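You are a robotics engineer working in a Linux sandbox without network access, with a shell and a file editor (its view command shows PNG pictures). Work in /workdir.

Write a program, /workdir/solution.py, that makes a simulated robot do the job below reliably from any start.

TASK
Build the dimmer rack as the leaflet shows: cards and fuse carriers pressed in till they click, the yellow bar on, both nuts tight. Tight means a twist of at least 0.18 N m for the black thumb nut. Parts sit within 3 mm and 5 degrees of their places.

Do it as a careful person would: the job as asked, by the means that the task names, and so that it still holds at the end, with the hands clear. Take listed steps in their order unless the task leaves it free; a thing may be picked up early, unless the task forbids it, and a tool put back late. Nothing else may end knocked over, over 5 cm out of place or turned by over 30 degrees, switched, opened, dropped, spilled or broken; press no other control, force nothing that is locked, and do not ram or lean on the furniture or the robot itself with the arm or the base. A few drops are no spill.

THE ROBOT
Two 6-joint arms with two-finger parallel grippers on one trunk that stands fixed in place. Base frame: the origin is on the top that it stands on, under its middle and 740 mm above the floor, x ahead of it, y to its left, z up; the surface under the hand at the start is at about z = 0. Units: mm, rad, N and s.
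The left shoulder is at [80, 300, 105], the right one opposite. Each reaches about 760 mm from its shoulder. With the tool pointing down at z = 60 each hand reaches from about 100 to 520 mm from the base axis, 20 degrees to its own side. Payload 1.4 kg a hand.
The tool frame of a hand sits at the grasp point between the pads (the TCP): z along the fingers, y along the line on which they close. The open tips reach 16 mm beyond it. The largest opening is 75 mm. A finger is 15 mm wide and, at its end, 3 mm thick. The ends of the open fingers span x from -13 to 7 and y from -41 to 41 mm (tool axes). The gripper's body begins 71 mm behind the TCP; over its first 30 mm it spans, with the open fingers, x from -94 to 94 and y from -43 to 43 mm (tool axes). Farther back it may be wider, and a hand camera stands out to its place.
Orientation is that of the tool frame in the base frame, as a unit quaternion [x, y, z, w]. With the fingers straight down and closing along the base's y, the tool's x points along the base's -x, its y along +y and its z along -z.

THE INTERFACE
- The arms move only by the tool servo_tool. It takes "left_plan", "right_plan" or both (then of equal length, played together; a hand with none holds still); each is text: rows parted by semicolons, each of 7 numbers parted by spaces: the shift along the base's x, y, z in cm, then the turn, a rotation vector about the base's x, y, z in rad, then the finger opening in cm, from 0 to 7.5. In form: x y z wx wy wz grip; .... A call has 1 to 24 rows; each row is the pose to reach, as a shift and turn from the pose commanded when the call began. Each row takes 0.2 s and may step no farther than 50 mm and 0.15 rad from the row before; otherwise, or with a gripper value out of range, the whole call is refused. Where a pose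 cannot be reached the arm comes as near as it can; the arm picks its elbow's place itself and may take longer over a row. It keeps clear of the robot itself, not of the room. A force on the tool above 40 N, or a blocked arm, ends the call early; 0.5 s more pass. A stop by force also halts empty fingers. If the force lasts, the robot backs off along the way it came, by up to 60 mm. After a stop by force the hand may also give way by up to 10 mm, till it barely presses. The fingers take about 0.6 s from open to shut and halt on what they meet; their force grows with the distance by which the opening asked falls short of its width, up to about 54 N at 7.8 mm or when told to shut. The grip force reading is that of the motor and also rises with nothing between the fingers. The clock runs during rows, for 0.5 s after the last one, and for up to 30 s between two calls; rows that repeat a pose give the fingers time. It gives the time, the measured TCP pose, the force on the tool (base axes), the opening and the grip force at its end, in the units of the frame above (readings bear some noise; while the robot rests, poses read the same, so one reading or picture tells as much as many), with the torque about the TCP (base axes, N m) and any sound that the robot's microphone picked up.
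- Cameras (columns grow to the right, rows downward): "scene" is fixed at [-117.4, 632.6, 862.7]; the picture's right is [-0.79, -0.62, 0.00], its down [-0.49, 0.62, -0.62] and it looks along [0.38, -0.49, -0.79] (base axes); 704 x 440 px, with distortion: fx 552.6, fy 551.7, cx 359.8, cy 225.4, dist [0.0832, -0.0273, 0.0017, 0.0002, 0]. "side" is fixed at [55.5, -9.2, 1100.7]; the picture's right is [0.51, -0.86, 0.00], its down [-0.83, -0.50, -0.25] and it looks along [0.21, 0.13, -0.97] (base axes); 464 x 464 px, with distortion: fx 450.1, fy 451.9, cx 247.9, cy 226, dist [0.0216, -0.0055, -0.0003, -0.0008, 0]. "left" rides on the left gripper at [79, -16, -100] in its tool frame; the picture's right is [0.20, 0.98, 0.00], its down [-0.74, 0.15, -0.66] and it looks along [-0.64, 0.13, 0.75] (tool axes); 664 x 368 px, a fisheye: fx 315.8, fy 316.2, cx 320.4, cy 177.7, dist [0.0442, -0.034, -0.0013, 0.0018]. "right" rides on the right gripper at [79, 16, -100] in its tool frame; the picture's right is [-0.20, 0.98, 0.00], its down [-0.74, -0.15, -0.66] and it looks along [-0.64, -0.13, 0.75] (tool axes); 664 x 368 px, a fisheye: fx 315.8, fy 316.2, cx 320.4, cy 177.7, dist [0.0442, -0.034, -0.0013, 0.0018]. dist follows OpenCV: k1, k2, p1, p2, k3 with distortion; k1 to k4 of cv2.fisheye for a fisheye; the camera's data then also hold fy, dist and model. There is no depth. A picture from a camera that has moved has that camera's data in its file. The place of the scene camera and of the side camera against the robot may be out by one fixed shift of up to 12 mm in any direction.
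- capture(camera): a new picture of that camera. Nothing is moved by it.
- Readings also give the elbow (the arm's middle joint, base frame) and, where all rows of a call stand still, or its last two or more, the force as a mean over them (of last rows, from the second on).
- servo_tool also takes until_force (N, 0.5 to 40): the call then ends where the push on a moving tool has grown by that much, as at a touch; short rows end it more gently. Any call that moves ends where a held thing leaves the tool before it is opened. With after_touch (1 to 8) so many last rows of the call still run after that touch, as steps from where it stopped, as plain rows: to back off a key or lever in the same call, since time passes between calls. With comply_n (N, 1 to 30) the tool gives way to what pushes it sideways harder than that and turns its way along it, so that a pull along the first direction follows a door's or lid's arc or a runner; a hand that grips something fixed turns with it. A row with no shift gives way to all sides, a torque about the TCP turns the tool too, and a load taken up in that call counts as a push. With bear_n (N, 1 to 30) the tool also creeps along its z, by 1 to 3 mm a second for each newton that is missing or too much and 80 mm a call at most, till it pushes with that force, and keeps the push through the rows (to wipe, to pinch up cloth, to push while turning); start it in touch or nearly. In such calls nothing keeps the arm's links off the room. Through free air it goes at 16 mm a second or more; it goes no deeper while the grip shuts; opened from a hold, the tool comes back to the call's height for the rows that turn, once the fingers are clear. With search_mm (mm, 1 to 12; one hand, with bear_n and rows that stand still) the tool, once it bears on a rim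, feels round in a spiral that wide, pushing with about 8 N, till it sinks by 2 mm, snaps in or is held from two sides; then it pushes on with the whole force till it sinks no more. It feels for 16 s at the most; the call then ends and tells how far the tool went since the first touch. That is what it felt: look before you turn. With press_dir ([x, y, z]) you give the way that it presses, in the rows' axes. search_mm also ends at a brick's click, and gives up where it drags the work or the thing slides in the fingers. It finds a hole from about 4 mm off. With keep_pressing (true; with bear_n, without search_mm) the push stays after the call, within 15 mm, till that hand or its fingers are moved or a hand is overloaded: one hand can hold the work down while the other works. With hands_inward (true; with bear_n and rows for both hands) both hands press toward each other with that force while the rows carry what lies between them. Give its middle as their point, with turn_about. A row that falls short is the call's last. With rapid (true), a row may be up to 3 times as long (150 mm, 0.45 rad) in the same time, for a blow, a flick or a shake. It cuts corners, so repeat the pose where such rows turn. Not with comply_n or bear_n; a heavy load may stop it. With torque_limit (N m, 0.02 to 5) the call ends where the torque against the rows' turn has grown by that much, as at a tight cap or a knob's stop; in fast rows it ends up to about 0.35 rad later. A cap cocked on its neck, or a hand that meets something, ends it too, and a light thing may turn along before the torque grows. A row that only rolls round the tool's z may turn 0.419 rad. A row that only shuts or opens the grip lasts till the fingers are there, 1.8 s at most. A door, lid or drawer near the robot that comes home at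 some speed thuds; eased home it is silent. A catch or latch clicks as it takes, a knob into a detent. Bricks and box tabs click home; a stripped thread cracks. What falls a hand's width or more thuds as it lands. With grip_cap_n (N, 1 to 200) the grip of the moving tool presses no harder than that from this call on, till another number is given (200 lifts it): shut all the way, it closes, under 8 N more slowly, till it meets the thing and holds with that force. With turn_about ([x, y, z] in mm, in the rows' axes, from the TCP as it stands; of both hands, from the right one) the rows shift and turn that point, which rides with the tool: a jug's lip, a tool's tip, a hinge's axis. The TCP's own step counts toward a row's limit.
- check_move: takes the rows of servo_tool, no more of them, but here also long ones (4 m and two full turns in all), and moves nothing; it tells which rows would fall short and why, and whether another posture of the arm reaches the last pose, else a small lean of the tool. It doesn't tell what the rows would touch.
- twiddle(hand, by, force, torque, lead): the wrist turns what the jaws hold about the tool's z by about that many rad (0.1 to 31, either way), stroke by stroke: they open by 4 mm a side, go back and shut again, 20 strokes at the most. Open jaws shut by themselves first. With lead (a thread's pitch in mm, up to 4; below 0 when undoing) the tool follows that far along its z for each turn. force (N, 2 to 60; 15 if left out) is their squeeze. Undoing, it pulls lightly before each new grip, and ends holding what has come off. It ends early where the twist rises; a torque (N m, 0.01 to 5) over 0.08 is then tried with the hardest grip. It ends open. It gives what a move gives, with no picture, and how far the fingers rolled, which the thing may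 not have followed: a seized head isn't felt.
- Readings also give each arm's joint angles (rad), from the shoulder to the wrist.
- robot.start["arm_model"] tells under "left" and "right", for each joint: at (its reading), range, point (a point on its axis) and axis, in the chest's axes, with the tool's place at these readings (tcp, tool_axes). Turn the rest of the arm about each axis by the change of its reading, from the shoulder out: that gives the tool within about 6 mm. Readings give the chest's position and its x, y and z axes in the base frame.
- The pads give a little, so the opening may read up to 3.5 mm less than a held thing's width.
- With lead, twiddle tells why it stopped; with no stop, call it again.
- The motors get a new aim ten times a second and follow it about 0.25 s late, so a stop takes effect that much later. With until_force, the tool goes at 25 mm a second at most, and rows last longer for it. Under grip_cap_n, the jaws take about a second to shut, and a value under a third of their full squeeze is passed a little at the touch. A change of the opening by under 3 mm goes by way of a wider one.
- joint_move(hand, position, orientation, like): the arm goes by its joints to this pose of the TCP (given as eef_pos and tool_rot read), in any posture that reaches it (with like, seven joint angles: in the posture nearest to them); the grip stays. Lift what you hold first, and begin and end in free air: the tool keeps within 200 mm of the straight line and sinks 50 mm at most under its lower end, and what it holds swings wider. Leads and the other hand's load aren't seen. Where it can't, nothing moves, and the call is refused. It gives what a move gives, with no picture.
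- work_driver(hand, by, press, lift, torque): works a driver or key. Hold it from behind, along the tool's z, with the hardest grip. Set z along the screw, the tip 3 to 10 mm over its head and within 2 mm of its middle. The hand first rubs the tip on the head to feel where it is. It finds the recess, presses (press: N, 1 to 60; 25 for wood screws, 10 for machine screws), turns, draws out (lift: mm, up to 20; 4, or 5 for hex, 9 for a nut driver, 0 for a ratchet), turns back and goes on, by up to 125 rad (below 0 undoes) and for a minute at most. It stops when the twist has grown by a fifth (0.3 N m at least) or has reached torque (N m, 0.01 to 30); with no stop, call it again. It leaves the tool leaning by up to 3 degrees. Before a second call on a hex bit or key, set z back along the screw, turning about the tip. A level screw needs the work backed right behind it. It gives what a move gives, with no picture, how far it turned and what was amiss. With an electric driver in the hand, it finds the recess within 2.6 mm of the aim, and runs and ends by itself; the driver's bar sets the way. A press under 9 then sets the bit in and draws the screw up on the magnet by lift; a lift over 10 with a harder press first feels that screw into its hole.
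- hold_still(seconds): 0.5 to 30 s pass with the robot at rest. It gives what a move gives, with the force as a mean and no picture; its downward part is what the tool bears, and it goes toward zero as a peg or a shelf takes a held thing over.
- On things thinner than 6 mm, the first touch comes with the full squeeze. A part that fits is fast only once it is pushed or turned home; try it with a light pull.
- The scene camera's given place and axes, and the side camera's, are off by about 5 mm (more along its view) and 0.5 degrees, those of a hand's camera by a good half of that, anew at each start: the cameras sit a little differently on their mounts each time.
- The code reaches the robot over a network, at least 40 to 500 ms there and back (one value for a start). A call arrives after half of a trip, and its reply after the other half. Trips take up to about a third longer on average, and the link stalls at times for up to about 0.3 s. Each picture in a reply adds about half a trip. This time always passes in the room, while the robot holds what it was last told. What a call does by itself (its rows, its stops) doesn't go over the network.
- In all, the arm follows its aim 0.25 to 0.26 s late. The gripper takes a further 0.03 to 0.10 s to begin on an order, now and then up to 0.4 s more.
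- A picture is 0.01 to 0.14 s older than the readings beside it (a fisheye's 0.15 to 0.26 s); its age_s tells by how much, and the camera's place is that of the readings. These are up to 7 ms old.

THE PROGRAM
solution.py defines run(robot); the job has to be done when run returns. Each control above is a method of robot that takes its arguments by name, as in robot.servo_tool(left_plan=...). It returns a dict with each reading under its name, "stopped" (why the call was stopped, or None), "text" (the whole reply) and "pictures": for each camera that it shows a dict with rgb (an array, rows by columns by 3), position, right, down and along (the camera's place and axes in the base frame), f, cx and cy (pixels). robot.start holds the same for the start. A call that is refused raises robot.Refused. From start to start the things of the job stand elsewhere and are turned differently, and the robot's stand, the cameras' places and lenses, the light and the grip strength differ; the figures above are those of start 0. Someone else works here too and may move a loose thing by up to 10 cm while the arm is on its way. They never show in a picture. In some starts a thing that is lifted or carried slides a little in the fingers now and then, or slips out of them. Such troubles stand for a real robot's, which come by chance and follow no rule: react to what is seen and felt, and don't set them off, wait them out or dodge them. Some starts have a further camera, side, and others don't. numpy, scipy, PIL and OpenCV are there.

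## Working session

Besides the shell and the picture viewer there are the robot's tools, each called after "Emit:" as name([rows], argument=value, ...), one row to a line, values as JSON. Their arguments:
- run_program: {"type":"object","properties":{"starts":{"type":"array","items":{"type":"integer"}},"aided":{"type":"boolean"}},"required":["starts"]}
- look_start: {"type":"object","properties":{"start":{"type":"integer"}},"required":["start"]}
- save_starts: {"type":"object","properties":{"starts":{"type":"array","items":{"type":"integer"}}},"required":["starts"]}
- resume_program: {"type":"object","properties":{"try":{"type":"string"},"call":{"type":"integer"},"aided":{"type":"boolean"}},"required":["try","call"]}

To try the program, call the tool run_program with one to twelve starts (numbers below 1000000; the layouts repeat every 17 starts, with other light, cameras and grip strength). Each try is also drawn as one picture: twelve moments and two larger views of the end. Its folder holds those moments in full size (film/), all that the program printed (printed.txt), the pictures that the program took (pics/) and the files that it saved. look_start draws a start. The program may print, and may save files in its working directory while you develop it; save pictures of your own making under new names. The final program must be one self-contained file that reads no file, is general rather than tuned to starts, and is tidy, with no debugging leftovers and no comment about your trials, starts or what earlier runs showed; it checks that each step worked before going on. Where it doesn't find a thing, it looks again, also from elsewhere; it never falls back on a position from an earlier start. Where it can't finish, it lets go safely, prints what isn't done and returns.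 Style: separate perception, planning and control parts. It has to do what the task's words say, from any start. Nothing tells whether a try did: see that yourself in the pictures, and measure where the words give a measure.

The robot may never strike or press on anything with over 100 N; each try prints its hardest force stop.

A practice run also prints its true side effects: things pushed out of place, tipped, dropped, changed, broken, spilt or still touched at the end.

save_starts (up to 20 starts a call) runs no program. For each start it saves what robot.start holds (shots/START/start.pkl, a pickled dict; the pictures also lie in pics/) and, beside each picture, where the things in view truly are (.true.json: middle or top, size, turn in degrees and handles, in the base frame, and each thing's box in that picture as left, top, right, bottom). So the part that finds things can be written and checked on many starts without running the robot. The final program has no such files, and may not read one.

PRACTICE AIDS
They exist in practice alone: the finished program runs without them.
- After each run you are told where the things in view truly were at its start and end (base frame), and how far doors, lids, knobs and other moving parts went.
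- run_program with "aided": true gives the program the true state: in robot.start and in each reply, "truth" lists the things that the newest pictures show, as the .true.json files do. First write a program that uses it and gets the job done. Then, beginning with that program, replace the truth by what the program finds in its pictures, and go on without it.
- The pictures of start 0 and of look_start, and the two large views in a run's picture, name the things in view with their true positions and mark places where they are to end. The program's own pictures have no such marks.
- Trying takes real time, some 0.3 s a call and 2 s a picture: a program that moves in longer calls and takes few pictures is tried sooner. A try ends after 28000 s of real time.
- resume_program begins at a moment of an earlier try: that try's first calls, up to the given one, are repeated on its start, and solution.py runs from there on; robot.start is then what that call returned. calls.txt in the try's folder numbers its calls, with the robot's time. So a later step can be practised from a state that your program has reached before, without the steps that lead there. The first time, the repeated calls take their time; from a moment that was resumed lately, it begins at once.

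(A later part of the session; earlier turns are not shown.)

```bash
cd /workdir && cat src/c_view.py src/d_calib.py
```

```text
# =====================================================================================
# Perception, part 1: pictures of the hand cameras, their colours and their edges
# =====================================================================================

# Colours as blobs in (log red / green, log blue / green, log green), the board being white:
# colour, weight, middle, spread of each, and the three correlations.
COLOUR_BLOBS = np.array([
    (BOARD, 0.05, 0.06, -0.20, -0.04, 0.029, 0.086, 0.14, -0.70, -0.18, 0.16),
    (BOARD, 0.95, 0.00, 0.00, -0.03, 0.020, 0.021, 0.17, -0.01, 0.02, 0.08),
    (BOARD, 0.03, -0.04, -0.02, -0.80, 0.050, 0.045, 0.35, 0.00, 0.00, 0.00),
    (MAT, 0.96, -0.29, 0.24, -0.35, 0.027, 0.022, 0.15, -0.16, 0.03, 0.02),
    (MAT, 0.04, -0.30, 0.21, -1.00, 0.050, 0.045, 0.35, 0.00, 0.00, 0.00),
    (GREY, 0.09, -0.12, 0.06, -1.64, 0.071, 0.063, 0.27, 0.56, 0.23, 0.08),
    (GREY, 0.91, -0.03, 0.07, -0.82, 0.029, 0.036, 0.32, -0.21, 0.22, 0.15),
    (BLACK, 0.26, -0.15, 0.14, -1.74, 0.100, 0.101, 0.32, -0.29, -0.10, 0.08),
    (BLACK, 0.74, 0.00, 0.03, -1.28, 0.033, 0.036, 0.29, 0.00, 0.05, 0.30),
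    (BLUE, 0.08, -0.56, 0.43, -1.38, 0.138, 0.069, 0.25, 0.10, -0.11, 0.13),
    (BLUE, 0.92, -0.42, 0.47, -0.77, 0.094, 0.054, 0.27, -0.78, 0.44, -0.29),
    (RED, 0.16, 0.87, -0.13, -1.56, 0.110, 0.094, 0.29, -0.01, -0.46, 0.04),
    (RED, 0.84, 0.83, -0.06, -1.00, 0.136, 0.044, 0.31, -0.61, -0.73, 0.56),
    (GREEN, 0.09, -0.51, -0.39, -1.16, 0.117, 0.070, 0.34, -0.06, 0.41, -0.14),
    (GREEN, 0.91, -0.55, -0.42, -0.57, 0.087, 0.062, 0.20, 0.85, 0.39, 0.40),
    (PCB, 0.06, -0.90, -0.28, -0.74, 0.189, 0.148, 0.17, 0.82, 0.42, 0.36),
    (PCB, 0.76, -0.60, -0.33, -0.60, 0.150, 0.058, 0.17, 0.78, 0.29, 0.22),
    (PCB, 0.18, -0.25, -0.14, -0.41, 0.136, 0.093, 0.36, 0.92, 0.81, 0.80),
    (YELLOW, 0.13, 0.17, -0.87, -0.53, 0.025, 0.158, 0.20, -0.44, -0.03, 0.22),
    (YELLOW, 0.87, 0.16, -0.76, 0.04, 0.021, 0.126, 0.12, -0.37, -0.11, 0.25),
    (GOLD, 0.85, 0.19, -0.54, -0.29, 0.037, 0.068, 0.31, -0.57, -0.07, 0.01),
    (GOLD, 0.15, 0.05, -0.33, 0.46, 0.050, 0.114, 0.11, -0.63, -0.45, 0.31),
    (ORANGE, 1.00, 0.49, -0.60, -0.50, 0.055, 0.142, 0.29, -0.75, 0.02, 0.00),
    (PINK, 1.00, 0.39, 0.08, -0.55, 0.037, 0.024, 0.35, 0.12, -0.40, 0.24),
    (METAL, 0.36, -0.07, 0.08, -0.69, 0.067, 0.056, 0.25, -0.83, 0.68, -0.65),
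    (METAL, 0.64, 0.02, 0.00, -0.16, 0.025, 0.031, 0.33, -0.23, 0.07, 0.47),
    (HOLE, 1.00, 0.05, -0.20, -1.80, 0.100, 0.350, 0.55, -0.70, 0.30, -0.30),
])
COLOUR_SHARES = np.array([0.25, 0.25, 0.15, 0.1, 0.03, 0.02, 0.02, 0.08, 0.02, 0.01, 0.01, 0.01, 0.02, 0.01], np.float32)


def colour_features(rgb, white):
    logs = np.log(np.asarray(rgb, np.float32) / np.float32(white) + np.float32(0.05))
    return np.stack([logs[..., 0] - logs[..., 1], logs[..., 2] - logs[..., 1], logs[..., 1]], axis=-1)


def colour_likelihood(rgb, white):
    """How well pixels fit each colour; the last entry stands for an unknown colour."""
    features = colour_features(rgb, white).reshape(-1, 3)
    fits = np.zeros((ANY + 1, len(features)), np.float32)
    for colour, weight, *rest in COLOUR_BLOBS:
        a, b, c = rest[6:]
        root = np.linalg.cholesky(np.array([[1, a, b], [a, 1, c], [b, c, 1]]) * np.outer(rest[3:6], rest[3:6]))
        off = np.float32(np.linalg.inv(root)) @ (features - np.float32(rest[:3])).T
        tail = 1 / (1 + (off * off).sum(axis=0) / 5)
        fits[int(colour)] += np.float32(weight / root.diagonal().prod()) * (tail * tail) ** 2
    fits[ANY] = COLOUR_SHARES @ fits[:ANY] + 0.3
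    return fits.T.reshape(np.shape(rgb)[:-1] + (ANY + 1,))


class Lens:
    """A fisheye lens."""

    def __init__(self, picture):
        self.focal = np.array([picture["f"], picture["fy"]], np.float32)
        self.centre = np.array([picture["cx"], picture["cy"]], np.float32)
        self.k = [np.float32(k) for k in picture["dist"]]
        self.size = np.array(picture["rgb"].shape[1::-1])
        cells = np.stack(np.meshgrid(*(np.arange(n // 2) for n in self.size)), axis=-1) * 2 + 0.5
        self.cell_rays, self.cell_used = self.rays(cells).astype(np.float32), self.sees(cells)

    def stretch(self, angle):
        s, k = angle * angle, self.k
        return 1 + s * (k[0] + s * (k[1] + s * (k[2] + s * k[3])))

    def project(self, points):
        out = np.sqrt(points[..., 0] ** 2 + points[..., 1] ** 2) + 1e-6
        angle = np.minimum(np.arctan2(out, points[..., 2]), 1.5)
        return self.centre + self.focal * points[..., :2] * (angle * self.stretch(angle) / out)[..., None]

    def rays(self, pixels):
        flat = (pixels - self.centre) / self.focal
        out = angle = np.linalg.norm(flat, axis=-1, keepdims=True) + 1e-9
        for _ in range(5):
            angle = out / self.stretch(angle)
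        return np.concatenate([flat / out * np.sin(angle), np.cos(angle)], axis=-1)

    def sees(self, pixels, border=3):
        return ((pixels > border) & (pixels < self.size - 1 - border)).all(axis=-1) & (
            np.linalg.norm((pixels - self.centre) / self.focal, axis=-1) < 1.0)


def cast(things, origin, rays):
    """Depth, colour and face number where rays first meet any of the things (pairs of body and pose)."""
    depth, colour, face = np.full(len(rays), np.inf), np.full(len(rays), ANY), np.full(len(rays), -1)
    for number, (body, T) in enumerate(things):
        reach, met = body.cast(apply(inv(T), origin), rays @ T[:3, :3])
        nearer = reach < depth
        depth[nearer], colour[nearer] = reach[nearer], body.colours[met[nearer]]
        face[nearer] = 10000 * number + met[nearer]
    return depth, colour, face


class View:
    """One picture of a hand camera, with all that is known about how it was taken."""

    def __init__(self, rgb, lens, hand, stances):
        self.rgb, self.lens, self.hand, self.stances = rgb, lens, hand, stances
        self.white, self.camera, self.robot_parts, self.sighting = None, ORIGIN, [], None

    def sample(self, pixels):
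        return cv2.remap(self.rgb.astype(np.float32), pixels.astype(np.float32), None, cv2.INTER_LINEAR,
                         borderMode=cv2.BORDER_REPLICATE)

    def outline(self, body, T, others):
        """The body's edge points that should show: index, pixel, normal, colours on both sides."""
        to_camera = inv(self.camera) @ T
        points = apply(to_camera, body.edge)
        facing = np.einsum("ijk,ik->ij", body.sides, unit(inv(to_camera)[:3, 3] - body.edge)) > 0
        pixels = self.lens.project(points)
        along = self.lens.project(points + body.tangent @ to_camera[:3, :3].T) - pixels
        clear = np.linalg.norm(along, axis=1) * np.linalg.norm(points, axis=1) > 0.3 * self.lens.focal[0]
        index = np.flatnonzero(clear & self.lens.sees(pixels) & facing.any(axis=1)
                               & ~(body.smooth & facing.all(axis=1)))
        pixels, normals = pixels[index], unit(along[index]) @ [[0, 1], [-1, 0]]
        probes = pixels + np.multiply.outer([0, -0.9, 0.9], normals)
        depth, colour, face = (a.reshape(3, -1) for a in cast(
            [(body, T)] + list(others) + self.robot_parts, self.camera[:3, 3],
            self.lens.rays(probes.reshape(-1, 2)) @ self.camera[:3, :3].T))
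        span = np.linalg.norm(points[index], axis=1)
        shown = (depth[0] > span - 0.6) & (depth[1:].min(axis=0) > span - 12) & (face[1] != face[2])
        return index[shown], pixels[shown], normals[shown], colour[1:, shown].T

    def find_edges(self, body, T, others, reach):
        """Seeks the body's edges within so many pixels. Gives for each edge point its place on the body,
        the plane through the camera on which it was seen, and how good the match is (0 to 1)."""
        index, pixels, normals, colours = self.outline(body, T, others)
        if not len(index):
            return np.zeros((0, 3)), np.zeros((0, 3)), np.zeros(0)
        step = 0.5 if reach < 6 else 1.0
        pad, half = int(3 / step), int(round(0.5 / step + 0.01))
        offsets = np.arange(-int(reach / step) - pad, int(reach / step) + pad + 1) * step
        line = pixels[:, None] + offsets[:, None] * normals[:, None]
        beside = (normals @ [[0, 1], [-1, 0]])[:, None]
        rgb = (self.sample(line) + self.sample(line + beside) + self.sample(line - beside)) / 3
        level = ndimage.uniform_filter1d(rgb.mean(axis=2), 2 * pad + 1, axis=1) + 0.25 * np.mean(self.white)
        jump = np.linalg.norm(np.roll(rgb, -half, axis=1) - np.roll(rgb, half, axis=1), axis=2) / (2 * half * step)
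        fits = colour_likelihood(rgb, self.white)
        odds = np.take_along_axis(fits, colours[:, None, :], axis=2)
        known = colours != ANY
        rival = np.where((colours[:, 0] != colours[:, 1])[:, None, None], odds[..., ::-1], 0) + fits[..., ANY:]
        belief = ndimage.uniform_filter1d(odds / (odds + 0.5 * rival), pad - 1, axis=1)
        before, after = np.roll(belief, pad // 2, axis=1), np.roll(belief, -(pad // 2), axis=1)
        change = np.clip(((before - after) * [1, -1] * known[:, None]).sum(axis=2)
                         / np.maximum(known.sum(axis=1), 1)[:, None], 0, 1)
        match = np.where((colours[:, 0] == colours[:, 1])[:, None],
                         0.5 * before[..., 0] * after[..., 0], 0.12 + change) * known.any(axis=1)[:, None]
        peak = (jump >= np.roll(jump, 1, axis=1)) & (jump > np.roll(jump, -1, axis=1))
        score = (np.minimum(match * 1.3, 1) * np.tanh(jump / level / 0.12) * peak)[:, pad:-pad]
        best = (score * np.exp(-0.7 * (offsets[pad:-pad] / reach) ** 2)).argmax(axis=1)
        rows = np.arange(len(index))
        low, middle, high = (jump[rows, best + pad + k] for k in (-1, 0, 1))
        fine = np.clip(0.5 * (high - low) / np.maximum(2 * middle - low - high, 1e-6), -0.5, 0.5)
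        found = pixels + (offsets[best + pad] + fine * step)[:, None] * normals
        planes = unit(np.cross(self.lens.rays(found), self.lens.rays(found + beside[:, 0])))
        return body.edge[index], planes, score[rows, best]


def edge_rows(to_camera, points, planes, focal):
    """Misfit of edge points in pixels, and how it changes with a shift and a turn in the body's axes."""
    seen = apply(to_camera, points)
    scale = focal / np.linalg.norm(seen, axis=1)
    pull = planes @ to_camera[:3, :3] * scale[:, None]
    return (planes * seen).sum(axis=1) * scale, np.c_[pull, np.cross(points, pull)]


def about(point):
    """Turns a small shift and turn at the origin into the same motion, told at the given point."""
    lever = np.eye(6)
    lever[:3, 3:] = np.cross(np.eye(3), point).T
    return lever


def spring_at(point, mm, rad):
    return about(point).T @ np.diag(np.repeat([mm ** -2.0, rad ** -2.0], 3)) @ about(point)


def fit_pose(body, T, views, others, reaches, spring, rest=None):
    """Moves a body till its edges lie on those in the views, held by a spring to its pose of rest.
    Gives the pose, the share of its edges that were found there, and the information matrix."""
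    rest = T if rest is None else rest
    for reach in reaches:
        found = [view.find_edges(body, T, others, reach) for view in views]
        quality = np.concatenate([f[2] for f in found])
        for _ in range(4):
            rows = [edge_rows(inv(v.camera) @ T, f[0], f[1], v.lens.focal[0]) for v, f in zip(views, found)]
            misfit, slopes = (np.concatenate(part) for part in zip(*rows))
            weights = quality ** 2 / (1 + (misfit / max(reach / 4, 0.6)) ** 2) / max(reach / 3, 1)
            information = slopes.T @ (slopes * weights[:, None])
            pull = slopes.T @ (weights * misfit) + spring @ six(inv(rest) @ T)
            T = T @ small(-np.linalg.solve(information + spring, pull))
    share = (np.minimum(quality / 0.3, 1) * (abs(misfit) < 1.2)).sum() / (len(misfit) + 5)
    return T, share, information


def evolve(score, states, vary, spread, rounds, rng):
    """Improves the best of some guesses side by side. A round: how many to keep, tries for each, step size."""
    values = score(states)
    for keep, tries, size in rounds:
        best = np.argsort(-values)[:keep]
        states, values, rows = states[best], values[best], np.arange(len(best))
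        steps = rng.normal(0, size, (len(best), tries, len(spread))) * spread
        young = vary(np.repeat(states, tries, axis=0), steps.reshape(-1, len(spread)))
        marks = score(young).reshape(-1, tries)
        order = np.argsort(-marks, axis=1)[:, :max(tries // 5, 2)]
        mean = vary(states, steps[rows[:, None], order].mean(axis=1))
        pool = np.stack([states, young[rows * tries + order[:, 0]], mean])
        marks = np.stack([values, marks[rows, order[:, 0]], score(mean)])
        states, values = pool[marks.argmax(axis=0), rows], marks.max(axis=0)
    order = np.argsort(-values)
    return states[order], values[order]


class Evidence:
    """How much better each colour explains the cells (2 x 2 pixels) of a view than the known things do."""

    def __init__(self, view, fixed):
        self.view, self.shape = view, view.lens.cell_used.shape
        fits = colour_likelihood(cv2.resize(view.rgb, self.shape[::-1], interpolation=cv2.INTER_AREA), view.white)
        self.fits = np.log(fits + np.float32(0.15) * fits[..., ANY:]).astype(np.float16)
        self.backdrop = self.render(list(fixed) + view.robot_parts,
                                    np.where(view.lens.cell_used, np.inf, 0), np.full(self.shape, ANY))
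        self.explain([])

    def render(self, things, depth, colour):
        rays = self.view.lens.cell_rays.reshape(-1, 3) @ np.float32(self.view.camera[:3, :3].T)
        reach, met, _ = (a.reshape(self.shape) for a in cast(things, self.view.camera[:3, 3], rays))
        return np.float32(np.minimum(reach, depth)), np.int8(np.where(reach < depth, met, colour))

    def explain(self, things):
        """Takes these loose things as known, too."""
        self.depth, self.colour = self.render(things, *self.backdrop)
        self.explained = np.max([np.take_along_axis(self.fits, np.roll(self.colour, by, (0, 1))[..., None], axis=2)
                                 for by in ((0, 0), (0, 1), (0, -1), (1, 0), (-1, 0))], axis=0).astype(np.float32)

    def gain(self, cell, colour):
        return np.clip(self.fits.ravel()[cell * (ANY + 1) + colour] - self.explained.ravel()[cell], -2.5, 2.5)

    def cells(self, x, y, z):
        """The cell in which points (in the camera's axes) show, and their distance."""
        lens, out = self.view.lens, np.sqrt(x * x + y * y) + np.float32(1e-6)
        angle = np.minimum(np.arctan2(out, z), np.float32(1.5))
        scale = angle * lens.stretch(angle) / out
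        column, row = (np.clip((lens.centre[k] + 0.5) / 2 + lens.focal[k] / 2 * scale * value, 0,
                               self.shape[1 - k] - 1).astype(np.int32) for k, value in enumerate((x, y)))
        return row * self.shape[1] + column, np.sqrt(out * out + z * z)

    def weigh(self, skin, to_camera):
        """For each of some poses of a body's skin: the gain summed over its cells, and the number of those."""
        seen = np.float32(to_camera[:, :3, :3]) @ skin.points.T + np.float32(to_camera[:, :3, 3:])
        cell, span = self.cells(seen[:, 0], seen[:, 1], seen[:, 2])
        eyes = np.float32(inv(to_camera)[:, :3, 3])
        facing = (eyes @ skin.normals.T - (skin.points * skin.normals).sum(axis=1)) / span
        size = (np.maximum(facing, 0) * skin.areas[((eyes - skin.middle) @ skin.sides.T).argmax(axis=1)]
                * (span < self.depth.ravel()[cell] + 4) * (self.view.lens.focal[0] / 2 / np.maximum(span, 170)) ** 2)
        return (size * self.gain(cell, skin.colours)).sum(axis=1), size.sum(axis=1)


# =====================================================================================
# Perception, part 2: where the hands and their cameras truly are, learnt from the fixture
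# =====================================================================================

WRIST_LIMIT = 1.35


class ArmModel:
    """Turns joint readings into true poses in the world. Its unknowns are the pose of the arm's foot,
    an offset and a sag of each joint, and the seat of the camera."""

    SPREAD = np.r_[[20] * 3, [0.02] * 3, [0.012] * 3, [0.04] * 3,
                   1e-6, 0.001, 0.002, 0.008, 0.01, 0.004, 2.5, 2.5, 5, [0.005] * 3]

    def __init__(self, hand, stand):
        self.hand, self.stand, self.sightings, self.finger_sighting = hand, stand, [], None
        self.adopt(np.zeros(len(self.SPREAD)))

    def adopt(self, x):
        self.x, self.base, self.mount = x, self.foot(x), MOUNT[self.hand] @ small(x[18:])

    def foot(self, x):
        return self.stand @ shift(*ARM_BASE[self.hand]) @ small(x[..., :6]) @ shift(*-ARM_BASE[self.hand])

    def bend(self, q, x=None):
        """True joint angles less the read ones."""
        x = self.x if x is None else x
        return x[..., 6:12] + x[..., 12:18] * gravity_torques(self.hand, q)

    def tool(self, q):
        """The tool's true pose at these joint readings."""
        return self.base @ forward(self.hand, q + self.bend(q))

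    def camera(self, q, x):
        return self.foot(x) @ forward(self.hand, q + self.bend(q, x)) @ MOUNT[self.hand] @ small(x[..., 18:])

    def joints(self, T):
        """The joint readings at which the tool truly has these poses, and how far they are from a limit."""
        true, margin = inverse(self.hand, inv(self.base) @ T)
        q = true - self.bend(true - self.x[6:12])
        read_margin = np.minimum(q - JOINT_LOW, JOINT_HIGH - q).min(axis=-1)
        return q, np.minimum(np.minimum(margin, read_margin), WRIST_LIMIT - abs(q[..., 4]))

    def things(self, q, gap):
        """The arm as bodies with poses."""
        starts, ends, axis, tool = link_ends(self.hand, q + self.bend(q))
        links = self.base @ pose(frame(ends - starts, axis + 0.01), starts)
        return gripper_things(self.base @ tool, gap) + [(CAMERA_ARM, self.base @ tool)] + list(zip(LINKS, links))

    def refit(self):
        """Fits the unknowns to all sightings, trusting those less that don't go with the rest."""
        q, seen, weight = (np.array(column) for column in zip(*self.sightings))
        x, probes = self.x, np.r_[np.zeros((1, len(self.x))), np.diag(1e-3 * self.SPREAD)]
        for round_ in range(5):
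            trials = (x + probes)[:, None]
            misfit, weights = six(seen @ inv(self.camera(q, trials))), weight
            if self.finger_sighting:
                mount, finger_weight = self.finger_sighting
                misfit = np.concatenate([misfit, six(mount @ inv(MOUNT[self.hand] @ small(trials[..., 18:])))], 1)
                weights = np.r_[weight, finger_weight[None]]
            slopes = np.moveaxis(misfit[1:] - misfit[0], 0, -1) / 1e-3
            strain = np.einsum("ni,nij,nj->n", misfit[0], weights, misfit[0])
            weights = weights / (1 + strain / max(12.0, 2 * np.median(strain)))[:, None, None]
            pull = np.einsum("nik,nij->kj", slopes, weights @ misfit[0][..., None])[:, 0] + x / self.SPREAD
            stiffness = np.einsum("nik,nil->kl", slopes, weights @ slopes) + np.eye(len(x))
            x = x - self.SPREAD * np.linalg.solve(stiffness, pull)
        self.adopt(x)


def loosened(information, spring):
    """The information that is left when a measured pose hangs on a spring."""
    return information - information @ np.linalg.solve(information + spring, information)


def slack_at(camera):
    return spring_at(camera[:3, 3], 0.45, 0.0018)


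def place_view(view, models):
    """Sets the view's camera from the arm's model and its own sighting, and the robot's parts in it."""
    q, gap = view.stances[view.hand]
    model = models[view.hand]
    view.camera = model.tool(q) @ model.mount
    if view.sighting:
        seen, information = view.sighting
        misfit = six(seen @ inv(view.camera))
        view.camera = small(np.linalg.solve(information + slack_at(view.camera), information @ misfit)) @ view.camera
    other = other_hand(view.hand)
    view.robot_parts = (gripper_things(view.camera @ inv(model.mount), gap) + model.things(q, gap)[4:6]
                        + models[other].things(*view.stances[other]) + [(STAND, model.base)])


def sight_fixture(view, others, reaches):
    """Measures the camera's pose against the fixture's edges. Gives the share of them that was found."""
    spring = spring_at(view.camera[:3, 3], 2.0 * reaches[0], 0.006 * reaches[0])
    T, share, information = fit_pose(FIXTURE, ORIGIN, [view], [(ROOM, ORIGIN)] + others, reaches, spring)
    view.sighting = (inv(T) @ view.camera, information) if share > 0.25 else None
    return share


def sighting_row(view):
    seen, information = view.sighting
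    return view.stances[view.hand][0], seen, loosened(information, slack_at(seen))


def sight_fingers(views, model):
    """Measures the camera's seat against the open fingers, in a picture from which the background is washed out."""
    washed = View(np.uint8(np.sort([v.rgb for v in views], axis=0)[len(views) // 2:].mean(axis=0)),
                  views[0].lens, model.hand, None)
    washed.white, washed.camera = views[0].white, model.mount
    spring = spring_at(model.mount[:3, 3], 5.0, 0.004)
    T, share, information = fit_pose(OPEN_FINGERS, ORIGIN, [washed], [], (12, 8, 5, 3, 2), spring)
    if share > 0.25:
        model.finger_sighting = (inv(T) @ washed.camera, loosened(information, spring_at(np.zeros(3), 0.3, 0.01)))
    return share


def board_white(views):
    """The colour that the lit board has for one camera."""
    samples = []
    for view in views:
        rays = view.lens.cell_rays[::4, ::4].reshape(-1, 3) @ view.camera[:3, :3].T
        colour = cast([(FIXTURE, ORIGIN)] + view.robot_parts, view.camera[:3, 3], rays)[1]
        samples.append(view.rgb[::8, ::8].reshape(-1, 3)[colour == BOARD] + 1.0)
    samples = np.concatenate(samples)
    plain = samples[(abs(np.log(samples[:, 2] / samples[:, 0])) < 0.3)
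                    & (abs(np.log(samples[:, 1] ** 2 / samples[:, 0] / samples[:, 2])) < 0.3)]
    low, high = np.percentile(plain[:, 1], (55, 90))
    return np.median(plain[(plain[:, 1] >= low) & (plain[:, 1] <= high)], axis=0)


def search_fixture(views, models, rng):
    """Finds the fixture by its colours, and with it the wrists' largest errors."""
    on_mat = Body(FIXTURE.solids + [box((-240, 200), (-480, 480), (-1, 0), MAT, traced=False)], edge_step=500.0)
    skin = Skin(on_mat, 30.0, lambda points, normals, areas: (areas > 300) & (normals[:, 2] > -0.5))
    clues = [Evidence(view, []) for view in views]
    for clue in clues:
        clue.fits = ndimage.uniform_filter(np.clip(clue.fits - clue.explained, -2.5, 2.5), (3, 3, 1))
        clue.explained[:] = 0

    def unknowns(states, hand):
        x = np.zeros((len(states), len(ArmModel.SPREAD)))
        x[:, [0, 1, 2, 9, 10, 11]] = states[:, 3:9] if hand == "left" else states[:, 9:15]
        return x

    def placement(states):
        return pose(axis_turn(2, states[:, 2]), np.c_[states[:, :2], np.zeros(len(states))])

    def score(states):
        return sum(clue.weigh(skin, inv(models[v.hand].camera(v.stances[v.hand][0], unknowns(states, v.hand)))
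                              @ placement(states))[0] for v, clue in zip(views, clues))

    guesses = np.array([(x, y, turn) + (0.0,) * 12 for x in range(-120, 121, 30) for y in range(-300, 301, 30)
                        for turn in (-0.2, 0.0, 0.2)])
    spread = np.r_[12, 12, 0.03, [5, 5, 5, 0.02, 0.02, 0.02] * 2]
    rounds = [(4, 40, 1.0)] * 3 + [(1, 80, size) for size in (1.0, 0.7, 0.7, 0.5, 0.5, 0.3, 0.3, 0.2, 0.2)]
    best = evolve(score, guesses, np.add, spread, rounds, rng)[0][:1]
    for hand, model in models.items():
        model.stand = inv(placement(best)[0]) @ model.stand
        model.adopt(unknowns(best, hand)[0])
```

```bash
cd /workdir && cat src/d_find.py src/e_scene.py src/f_plan.py
```

```text
# =====================================================================================
# Perception, part 3: finding the loose parts in several views at once
# =====================================================================================

# The colour that gives each kind away, and where on the part it lies.
MARKS = {"control card": (GREEN, (6, 0, 84)), "power card": (RED, (6, 0, 84)), "triac card": (BLUE, (6, 0, 84)),
         "bar": (YELLOW, (0, 0, 7)), "fuse carrier": (BLACK, (0, 0, 31)), "nut": (BLACK, (0, 0, 9))}
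SKINS = {kind: [Skin(body, step * (1.0 if body.radius > 30 else 0.4)) for step in (14.0, 6.0)]
         for kind, body in SHAPES.items()}
FLOOR = [(FIXTURE, ORIGIN), (ROOM, ORIGIN)]


def distance_from(things, points, within):
    return np.min([body.distance(apply(inv(T), points), within) for body, T in things], axis=0)


def above_floor(points):
    on_board = (abs(points[..., 0]) < 148) & (abs(points[..., 1]) < 378)
    return points[..., 2] - BOARD_TOP * on_board


def find_leaflet(clues, rng):
    """The pose of the leaflet on its stand behind the board, by its white page against the mat."""
    page = Skin(LEAFLET, 16.0, lambda points, normals, areas: (normals[:, 0] < -0.5) & (points[:, 2] < 90))
    page.colours[:] = BOARD

    def placement(states):
        return pose(axis_turn(2, states[:, 2]), np.c_[states[:, :2], np.zeros(len(states))])

    def score(states):
        return sum(clue.weigh(page, inv(clue.view.camera) @ placement(states))[0] for clue in clues)

    guesses = np.array([(x, y, 0.0) for x in range(250, 331, 20) for y in range(-200, 201, 25)])
    rounds = [(3, 20, 1.0), (1, 40, 0.7), (1, 40, 0.5), (1, 40, 0.3)]
    return placement(evolve(score, guesses, np.add, np.array([10, 15, 0.05]), rounds, rng)[0])[0]


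def shown_best(clues, point, count):
    """The views that have a point nearest and in plain sight."""
    around = point + np.r_[np.eye(3), -np.eye(3)[:2], [(0, 0, 0)]] * 12.0
    marks = []
    for clue in clues:
        cell, span = clue.cells(*apply(inv(clue.view.camera), around).T)
        marks.append(((span < clue.depth.ravel()[cell] + 4) / np.maximum(span, 200) ** 2).sum())
    return [clues[k] for k in np.argsort(marks)[::-1][:count] if marks[k] > 0]


def support(kind, poses, clues, fine=1):
    """How much better the views are explained with such a part at each of the poses, and over how many cells."""
    weighed = [clue.weigh(SKINS[kind][fine], inv(clue.view.camera) @ poses) for clue in clues]
    return np.sum(weighed, axis=0) if clues else np.zeros((2, len(poses)))


def seeds(clues, colour, low, high, tried):
    """The places within a box at which most views show a colour that nothing known explains."""
    step = 6.0 if colour == BLACK else 8.0
    grid = np.float32(np.stack(np.meshgrid(*map(np.arange, low, high, [step] * 3), indexing="ij"), axis=-1))
    points, total, weights = grid.reshape(-1, 3), 0.0, 1.0
    for clue in clues:
        to_camera = np.float32(inv(clue.view.camera))
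        cell, span = clue.cells(*(to_camera[:3, :3] @ points.T + to_camera[:3, 3:]))
        weight = (span < clue.depth.ravel()[cell] + 4) * np.minimum(350 / span, 1) ** 2
        gain = np.maximum(clue.gain(cell, colour), clue.gain(cell, ORANGE) if colour == BLACK else -1.5)
        total, weights = total + weight * np.maximum(gain, -1.5), weights + weight
    in_rack = (abs(points[:, 0] - SLOT_X) < 56) & (abs(points[:, 1]) < 120) & (points[:, 2] < GUIDE_TOP - 10)
    total = ndimage.uniform_filter((total / weights * ~in_rack).reshape(grid.shape[:3]), 2)
    peaks = np.flatnonzero((total == ndimage.maximum_filter(total, 5)) & (total > 0.25))
    return [point for point in points[peaks[np.argsort(-total.ravel()[peaks])]] - step / 2
            if all(np.linalg.norm(point - old) > 10 for old in tried)]


def starts_at(kind, seed, rng):
    """All ways in which a part might lie with its mark at a place."""
    mark = np.array(MARKS[kind][1], float)
    if kind == "bar":
        turns = axis_turn(2, np.arange(60) * math.pi / 60)[:, None] @ axis_turn(1, np.arange(2) * math.pi / 2)
        return (pose(turns.reshape(-1, 1, 3, 3), seed)
                @ pose(p=np.outer(np.arange(-100, 101, 25), EY) - mark)).reshape(-1, 4, 4)
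    turns = Rotation.random(1500 if kind in CARDS else 150, rng).as_matrix()
    poses = pose(np.r_[turns, axis_turn(2, np.arange(12) * math.pi / 6)], seed) @ shift(*-mark)
    return poses[np.argsort(abs(above_floor(apply(poses, SHAPES[kind].corners)).min(axis=1) - 2))[:700]]


def unlike(kind, poses, count):
    """The first few poses that differ clearly from all before them."""
    axes = poses[:, :3, 2:3] if kind in ROUND else poses[:, :3, :3]
    kept = []
    for k in range(len(poses)):
        if len(kept) < count and all((axes[k] * axes[j]).sum(axis=0).min() < 0.93 for j in kept):
            kept.append(k)
    return poses[kept]


def search_poses(kind, starts, clues, rng, resting=True):
    """A few unlike poses, near those given, that explain the views well."""
    body, mark = SHAPES[kind], np.array(MARKS[kind][1], float)
    probes, size = body.corners[ConvexHull(body.corners).vertices], np.ptp(body.corners, axis=0)

    def score(poses, fine=0):
        height = above_floor(apply(poses, probes)).min(axis=1) * resting
        gain, cells = support(kind, poses, clues, fine)
        return gain - cells * (0.1 * np.maximum(-height - 1.5, 0) + 0.05 * np.clip(height - 1.5, 0, 3))

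    def vary(poses, steps):
        pivot = mark + rng.uniform(0, 1.3) * (body.middle - mark)
        return poses @ shift(*pivot) @ small(steps) @ shift(*-pivot)

    spread = np.r_[2.5 + 0.04 * size, np.minimum(20 / np.maximum(np.roll(size, 1), np.roll(size, 2)), 0.3)]
    poses = unlike(kind, evolve(score, starts, vary, spread, [(40, 10, 1.0)], rng)[0], 14)
    poses = evolve(score, poses, vary, spread, [(14, 16, 0.9), (10, 20, 0.7), (7, 24, 0.6), (7, 24, 0.4)], rng)[0]
    return evolve(lambda poses: score(poses, 1), unlike(kind, poses, 3), vary, spread,
                  [(3, 16, 0.4), (3, 16, 0.3), (3, 16, 0.2), (2, 20, 0.15)], rng)[0]


def guesses_at(kind, seed, clues, others, rng):
    poses = search_poses(kind, starts_at(kind, seed, rng), clues, rng)
    if kind in ROUND:
        upright = shift(*apply(poses[0], MARKS[kind][1]) * (1, 1, 0))
        poses = np.r_[poses, [moved(upright, -above_floor(upright[:3, 3]) * EZ)]]
    return [Guess(kind, T, clues, others) for T in poses]


class Guess:
    """A part as some views suggest it: fitted to their edges, and rated by these and by their colours."""

    def __init__(self, kind, T, clues, others, spring=None, rest=None, reaches=(6, 4, 2.5, 2)):
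        self.kind, self.body, self.clues = kind, SHAPES[kind], clues
        spring = spring_at(self.body.middle, 4.0, 0.15) if spring is None else spring
        self.T, self.share, information = fit_pose(
            self.body, T, [clue.view for clue in clues[:5]], FLOOR + others, reaches, spring, rest)
        self.information = information + spring
        self.weigh()

    def weigh(self):
        gain, self.cells = support(self.kind, self.T[None], self.clues)[:, 0]
        self.gain = gain / (self.cells + 10)
        self.merit = self.gain * self.share * self.cells ** 0.25

    @property
    def sound(self):
        return self.gain > 0.7 and self.share > (0.63 if self.kind in ROUND else 0.55)


def find_parts(clues, wanted, known, low, high, rng):
    """Finds as many parts of each kind as are wanted within a box, the plainest first."""
    found, wanted, others = [], dict(wanted), list(known)
    for clue in clues:
        clue.explain(known)
    for kinds in (CARDS + ("bar",), ("fuse carrier", "nut")):
        tried = []
        for _ in range(3):
            guesses = []
            for colour in sorted({MARKS[kind][0] for kind in kinds if wanted.get(kind)}):
                rivals = [kind for kind in kinds if MARKS[kind][0] == colour]
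                top = np.minimum(high, (high[0], high[1], 70 if colour == BLACK else 130))
                count = sum(wanted.get(kind, 0) for kind in rivals) + 2
                for seed in seeds(clues, colour, low, top, tried if colour == BLACK else [])[:count]:
                    tried.append(seed)
                    guesses += [guess for kind in rivals
                                for guess in guesses_at(kind, seed, shown_best(clues, seed, 7), others, rng)]
            DEBUG.append([(g.kind, apply(g.T, g.body.middle).round(), round(np.degrees(np.arccos(g.T[2, 2]))), round(g.gain, 2), round(g.share, 2), round(g.cells), round(g.merit, 1)) for g in guesses])  # DEV
            while guesses:
                best = max(guesses, key=lambda guess: guess.merit * guess.sound)
                guesses = [guess for guess in guesses if guess is not best and guess.sound]
                if best.sound and wanted.get(best.kind):
                    found.append(best)
                    wanted[best.kind] -= 1
                    others.append((best.body, best.T))
                    for clue in clues:
                        clue.explain(others)
                    for guess in guesses:
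                        guess.weigh()
            if not any(wanted.get(kind) for kind in kinds):
                break
    return found
DEBUG = []  # DEV


# =====================================================================================
# Perception, part 4: the scene as it is believed to be, and looking at it
# =====================================================================================

BOARD_GUESS = (360.0, 0.0, 0.0)
BENCH_LOW, BENCH_HIGH = np.array([-340.0, -570.0, 6.0]), np.array([215.0, 560.0, 130.0])


class Part:
    """A part, its pose, and how firmly that is known (as an information matrix)."""

    def __init__(self, kind, T, information):
        self.kind, self.body, self.T, self.information, self.place = kind, SHAPES[kind], T, information, None


class Scene:
    """The arms, the parts found so far, and room that is kept clear because it hasn't been seen yet."""

    def __init__(self, robot):
        self.rng, self.arms, self.parts = np.random.default_rng(0), {}, []
        self.models = {hand: ArmModel(hand, shift(*-np.array(BOARD_GUESS))) for hand in HANDS}
        for hand in HANDS:
            self.arms[hand] = Arm(robot, hand, self.models[hand], self.arms)
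        self.lens = {hand: Lens(robot.start["pictures"][hand]) for hand in HANDS}
        self.white, self.leaflet, self.unseen, self.masks = {}, [], [], {}

    def holder(self, part):
        return next((arm for arm in self.arms.values() if arm.load is part), None)

    def pose_of(self, part):
        arm = self.holder(part)
        return arm.tool @ arm.hold if arm else part.T

    def middle_of(self, part):
        return apply(self.pose_of(part), part.body.middle)

    def loose(self, without=()):
        """The leaflet and the parts, as bodies with poses."""
        return self.leaflet + [(part.body, self.pose_of(part)) for part in self.parts if part not in without]

    def things(self, without=()):
        """All but the arms."""
        return FLOOR + [(STAND, self.models["left"].base)] + self.loose(without)

    def obstacles(self, hand, without=()):
        other = self.arms[other_hand(hand)]
        return (self.things(list(without) + [self.arms[hand].load]) + self.unseen
                + other.model.things(other.q, other.gap))

    def missing(self):
        return {kind: count - sum(part.kind == kind for part in self.parts) for kind, count in KIT.items()}

    def free_cells(self, hand, gap):
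        """The cells of a camera's picture that its own gripper leaves free, with some room to spare."""
        key = (hand, round(gap / 3))
        if key not in self.masks:
            lens, mount = self.lens[hand], self.models[hand].mount
            depth = cast(gripper_things(ORIGIN, gap), mount[:3, 3], lens.cell_rays.reshape(-1, 3) @ mount[:3, :3].T)[0]
            self.masks[key] = ndimage.minimum_filter(np.isinf(depth).reshape(lens.cell_used.shape) & lens.cell_used, 7)
        return self.masks[key]

    def snap(self, hand):
        """A new view, placed by the arm's model alone."""
        rgb = np.array(self.arms[hand].picture()["rgb"], np.uint8)
        view = View(rgb, self.lens[hand], hand, {h: (arm.q, arm.gap) for h, arm in self.arms.items()})
        view.white = self.white.get(hand)
        place_view(view, self.models)
        return view

    def look(self, hand):
        """A new view, checked against the fixture; the arm's model learns from it."""
        view, model = self.snap(hand), self.models[hand]
        share = sight_fixture(view, self.loose(), (8, 5, 3, 2) if len(model.sightings) < 8 else (5, 3, 2))
        if view.sighting:
            log('      look', hand, 'share %.2f' % share, 'off', six(inv(view.camera) @ view.sighting[0]) * [1, 1, 1, 57, 57, 57])  # DEV
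            model.sightings.append(sighting_row(view))
            model.refit()
            place_view(view, self.models)
        return view

    def calibrate(self, views):
        """Finds the fixture and first models of the arms from a few views. Tells whether it has."""
        def set_white():
            for hand in HANDS:
                self.white[hand] = board_white([v for v in views if v.hand == hand])
            for view in views:
                view.white = self.white[view.hand]

        set_white()
        search_fixture(views, self.models, self.rng)
        for reaches in ((14, 9, 5, 3), (6, 4, 3, 2)):
            for view in views:
                view.sighting = None
                place_view(view, self.models)
            set_white()
            shares = [sight_fixture(view, [], reaches) for view in views]
            for hand, model in self.models.items():
                model.sightings = [sighting_row(v) for v in views if v.hand == hand and v.sighting]
                if model.sightings:
                    model.refit()
        for view in views:
            place_view(view, self.models)
        return np.median(shares) > 0.4 and min(len(model.sightings) for model in self.models.values()) >= 2

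    def find_missing(self, views, low=BENCH_LOW, high=BENCH_HIGH):
        """Adds the missing parts that the views show within a box."""
        for view in views:
            place_view(view, self.models)
        clues = [Evidence(view, FLOOR) for view in views]
        self.leaflet = self.leaflet or [(LEAFLET, find_leaflet(clues, self.rng))]
        for guess in find_parts(clues, self.missing(), self.loose(), np.maximum(low, BENCH_LOW),
                                np.minimum(high, BENCH_HIGH), self.rng):
            self.parts.append(Part(guess.kind, guess.T, guess.information))
            log('   found', guess.kind, self.middle_of(self.parts[-1]), 'tilt %.0f gain %.2f share %.2f' % (np.degrees(np.arccos(guess.T[2, 2])), guess.gain, guess.share))  # DEV

    def locate(self, part, views, mm=0.7, rad=0.012):
        """Measures a part anew; it is thought to have stayed put within so much. Tells whether it was seen."""
        T, others, middle = self.pose_of(part), self.loose([part]), part.body.middle
        clues = [Evidence(view, FLOOR + others) for view in views]
        guess = Guess(part.kind, T, clues, others, loosened(part.information, spring_at(middle, mm, rad)))
        log('      locate', part.kind, 'gain %.2f share %.2f cells %d' % (guess.gain, guess.share, guess.cells), 'by', about(middle) @ six(inv(T) @ guess.T) * [1, 1, 1, 57, 57, 57])  # DEV
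        if not guess.sound or guess.share < 0.7:
            starts = T @ shift(*middle) @ small(self.rng.normal(0, 1, (200, 6)) * np.repeat([4, 0.15], 3)) @ shift(*-middle)
            rivals = [Guess(part.kind, P, clues, others, rest=T)
                      for P in search_poses(part.kind, np.r_[[T], starts], clues, self.rng, not self.holder(part))]
            guess = max(rivals + [guess], key=lambda g: g.merit * (1.15 if g is guess else 1.0))
            log('      again ', part.kind, 'gain %.2f share %.2f cells %d' % (guess.gain, guess.share, guess.cells), 'by', about(middle) @ six(inv(T) @ guess.T) * [1, 1, 1, 57, 57, 57])  # DEV
        if guess.gain < 0.6 or guess.share < 0.35:
            return False
        part.T, part.information, arm = guess.T, guess.information, self.holder(part)
        if arm:
            arm.hold = inv(arm.tool) @ guess.T
        return True


# =====================================================================================
# Planning, part 1: clearance, paths and places to look from
# =====================================================================================

TRAVEL_MARGIN = 18.0
REST = np.array([0.0, -0.62, -0.3, 1.3, 0.0, 0.0])
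JOINT_COST = np.array([1.0, 1.0, 0.8, 0.5, 0.5, 0.4])
LINK_BALLS = np.array([(0, 0.45, 42), (0, 0.7, 42), (0, 1.0, 50), (1, 0.2, 46), (1, 0.4, 42), (1, 0.6, 42), (1, 0.8, 42),
                       (1, 1.0, 48), (2, 0.5, 42), (2, 1.0, 38), (3, 1.0, 42)])


def ball_clearance(centres, radii, obstacles, within):
    """The least distance of each row of balls from the obstacles, at most the given bound."""
    best = np.full(len(centres), within, np.float32)
    for group in (radii < 6, radii >= 6):
        if group.any() and len(centres):
            points, size = np.float32(centres[:, group]), np.float32(radii[group])
            reach = within + size.max()
            low, high = points.min(axis=1) - reach, points.max(axis=1) + reach
            for body, T in obstacles:
                middle = apply(T, body.middle)
                near = np.flatnonzero(np.linalg.norm(middle - np.clip(middle, low, high), axis=1) < body.radius)
                if len(near):
                    local = (points[near] - np.float32(T[:3, 3])) @ np.float32(T[:3, :3])
                    best[near] = np.minimum(best[near], (body.distance(local, reach) - size).min(axis=1))
    return best


def arm_clearance(model, q, balls, obstacles, within=30.0):
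    """The same for an arm at some joint readings, with balls that ride on its tool."""
    starts, ends, _, tool = link_ends(model.hand, q + model.bend(q))
    link, share = LINK_BALLS[:, 0].astype(int), LINK_BALLS[:, 1:2]
    centres = np.concatenate([apply(tool, balls[:, :3]), starts[:, link] * (1 - share) + ends[:, link] * share], 1)
    return ball_clearance(apply(model.base, centres), np.r_[balls[:, 3], LINK_BALLS[:, 2]], obstacles, within)


def joint_line(a, b, step=0.035):
    return np.linspace(a, b, int(np.linalg.norm((b - a) * JOINT_COST) / step) + 2)


def plan_path(model, start, goal, balls, obstacles, rng):
    """Joint readings along a way that keeps clear; near its ends it may be as tight as they are."""
    ends = np.array([start, goal])
    end_room, end_tools = arm_clearance(model, ends, balls, obstacles), model.tool(ends)

    def is_free(a, b):
        line = joint_line(a, b)
        away = [np.add(*np.multiply(gap_between(model.tool(line), T), [[1], [80]])) for T in end_tools]
        needed = np.minimum(TRAVEL_MARGIN, np.min([room - 1.5 + 0.12 * d for room, d in zip(end_room, away)], 0))
        return (arm_clearance(model, line, balls, obstacles, TRAVEL_MARGIN + 1) >= needed).all()

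    nodes, known = ends, {}
    for count in (0, 60, 150, 300):
        share = np.clip(rng.uniform(-0.4, 1.4, (count, 1)), 0, 1)
        more = start + share * (goal - start) + rng.uniform(0.1, 1.2, (count, 1)) * (
            rng.normal(0, 0.25, (count, 6)) / JOINT_COST + (0, -0.4, -0.15, 0, 0, 0))
        more = np.clip(more, JOINT_LOW + 0.08, JOINT_HIGH - 0.08)
        more = more[(abs(more[:, 4]) < WRIST_LIMIT) & (model.joints(model.tool(more))[1] > 0.02)] if count else more
        if len(more):
            nodes = np.r_[nodes, more[arm_clearance(model, more, balls, obstacles) > TRAVEL_MARGIN]]
        for _ in range(80):
            lengths = np.linalg.norm((nodes[:, None] - nodes) * JOINT_COST, axis=2) + 0.1
            for (i, j), free in known.items():
                lengths[i, j] = lengths[j, i] = lengths[i, j] * free
            total, before = dijkstra(lengths, indices=1, return_predecessors=True)
            if not np.isfinite(total[0]):
                break
            route = [0]
            while route[-1] != 1:
                route.append(before[route[-1]])
            for i, j in zip(route, route[1:]):
                if (i, j) not in known:
                    known[i, j] = is_free(nodes[i], nodes[j])
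                if not known[i, j]:
                    break
            else:
                return nodes[route]
    return None


class Sight:
    """Points that are to be seen, and how well the views so far pin each of them down."""

    def __init__(self, points, distance, normals=None):
        self.points, self.distance, self.normals = np.asarray(points, float), distance, normals
        self.information = np.tile(np.eye(3) / 4, (len(self.points), 1, 1))

    def quality(self, cameras, lens, free_cells):
        """How well each camera would show each point if nothing but its own fingers were in the way."""
        seen = apply(inv(cameras), self.points)
        pixels, span = lens.project(seen), np.linalg.norm(seen, axis=-1)
        column, row = np.moveaxis(np.clip(pixels // 2, 0, np.array(free_cells.shape[::-1]) - 1).astype(int), -1, 0)
        rays = (self.points - cameras[:, None, :3, 3]) / span[..., None]
        facing = np.clip(-1.5 * (rays * (EZ if self.normals is None else self.normals)).sum(axis=-1), 0, 1)
        return free_cells[row, column] * facing * np.minimum(self.distance / span, 1.15) ** 2, rays, span

    def unhidden(self, camera, rays, span, things):
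        return cast(things, camera[:3, 3], rays)[0] > span - 3

    def gain(self, quality, rays):
        doubt = np.linalg.inv(self.information)
        across = np.trace(doubt, axis1=1, axis2=2) - np.einsum("...pi,pij,...pj->...p", rays, doubt, rays)
        return np.log1p(quality * across).mean(axis=-1)

    def note(self, camera, lens, free_cells, things):
        quality, rays, span = (a[0] for a in self.quality(camera[None], lens, free_cells))
        quality = quality * self.unhidden(camera, rays, span, things)
        self.information += quality[:, None, None] * (np.eye(3) - rays[:, :, None] * rays[:, None])


def plan_views(model, now, sight, lens, free_cells, balls, obstacles, things, rng):
    """Joint readings from which the camera adds most to the sight, the best first, with their gains."""
    count = 5000
    doubt = np.trace(np.linalg.inv(sight.information), axis1=1, axis2=2)
    aims = sight.points[rng.choice(len(doubt), count, p=doubt / doubt.sum())]
    rays = unit(rng.normal(0, 1, (count, 3)) * (1, 1, 0.5) - 1.1 * EZ)
    clear = lens.cell_rays[free_cells & (lens.cell_rays[..., 2] > 0.85)]
    turns = frame(rays, rng.normal(0, 1, (count, 3))) @ np.swapaxes(frame(rng.choice(clear, count), EY), 1, 2)
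    cameras = pose(turns, aims - rays * sight.distance * rng.uniform(0.85, 1.5, (count, 1)))
    q, margin = model.joints(cameras @ inv(model.mount))
    usable = np.flatnonzero((margin > 0.07) & (abs(q[:, 0]) < 1.7) & (rays[:, 2] < -0.1))[:500]
    q, cameras = q[usable], cameras[usable]
    if not len(q):
        return []
    free = np.flatnonzero(arm_clearance(model, q, balls, obstacles, TRAVEL_MARGIN + 1) > TRAVEL_MARGIN)
    q, cameras = q[free], cameras[free]
    quality, rays, span = sight.quality(cameras, lens, free_cells)
    handy = 1 / (1 + 0.08 * np.linalg.norm((q - now) * JOINT_COST, axis=1))
    ranked = []
    for k in np.argsort(-sight.gain(quality, rays) * handy)[:20]:
        gain = sight.gain(quality[k] * sight.unhidden(cameras[k], rays[k], span[k], things), rays[k])
        ranked.append((gain * handy[k], q[k]))
    return sorted(ranked, key=lambda pair: -pair[0])
```

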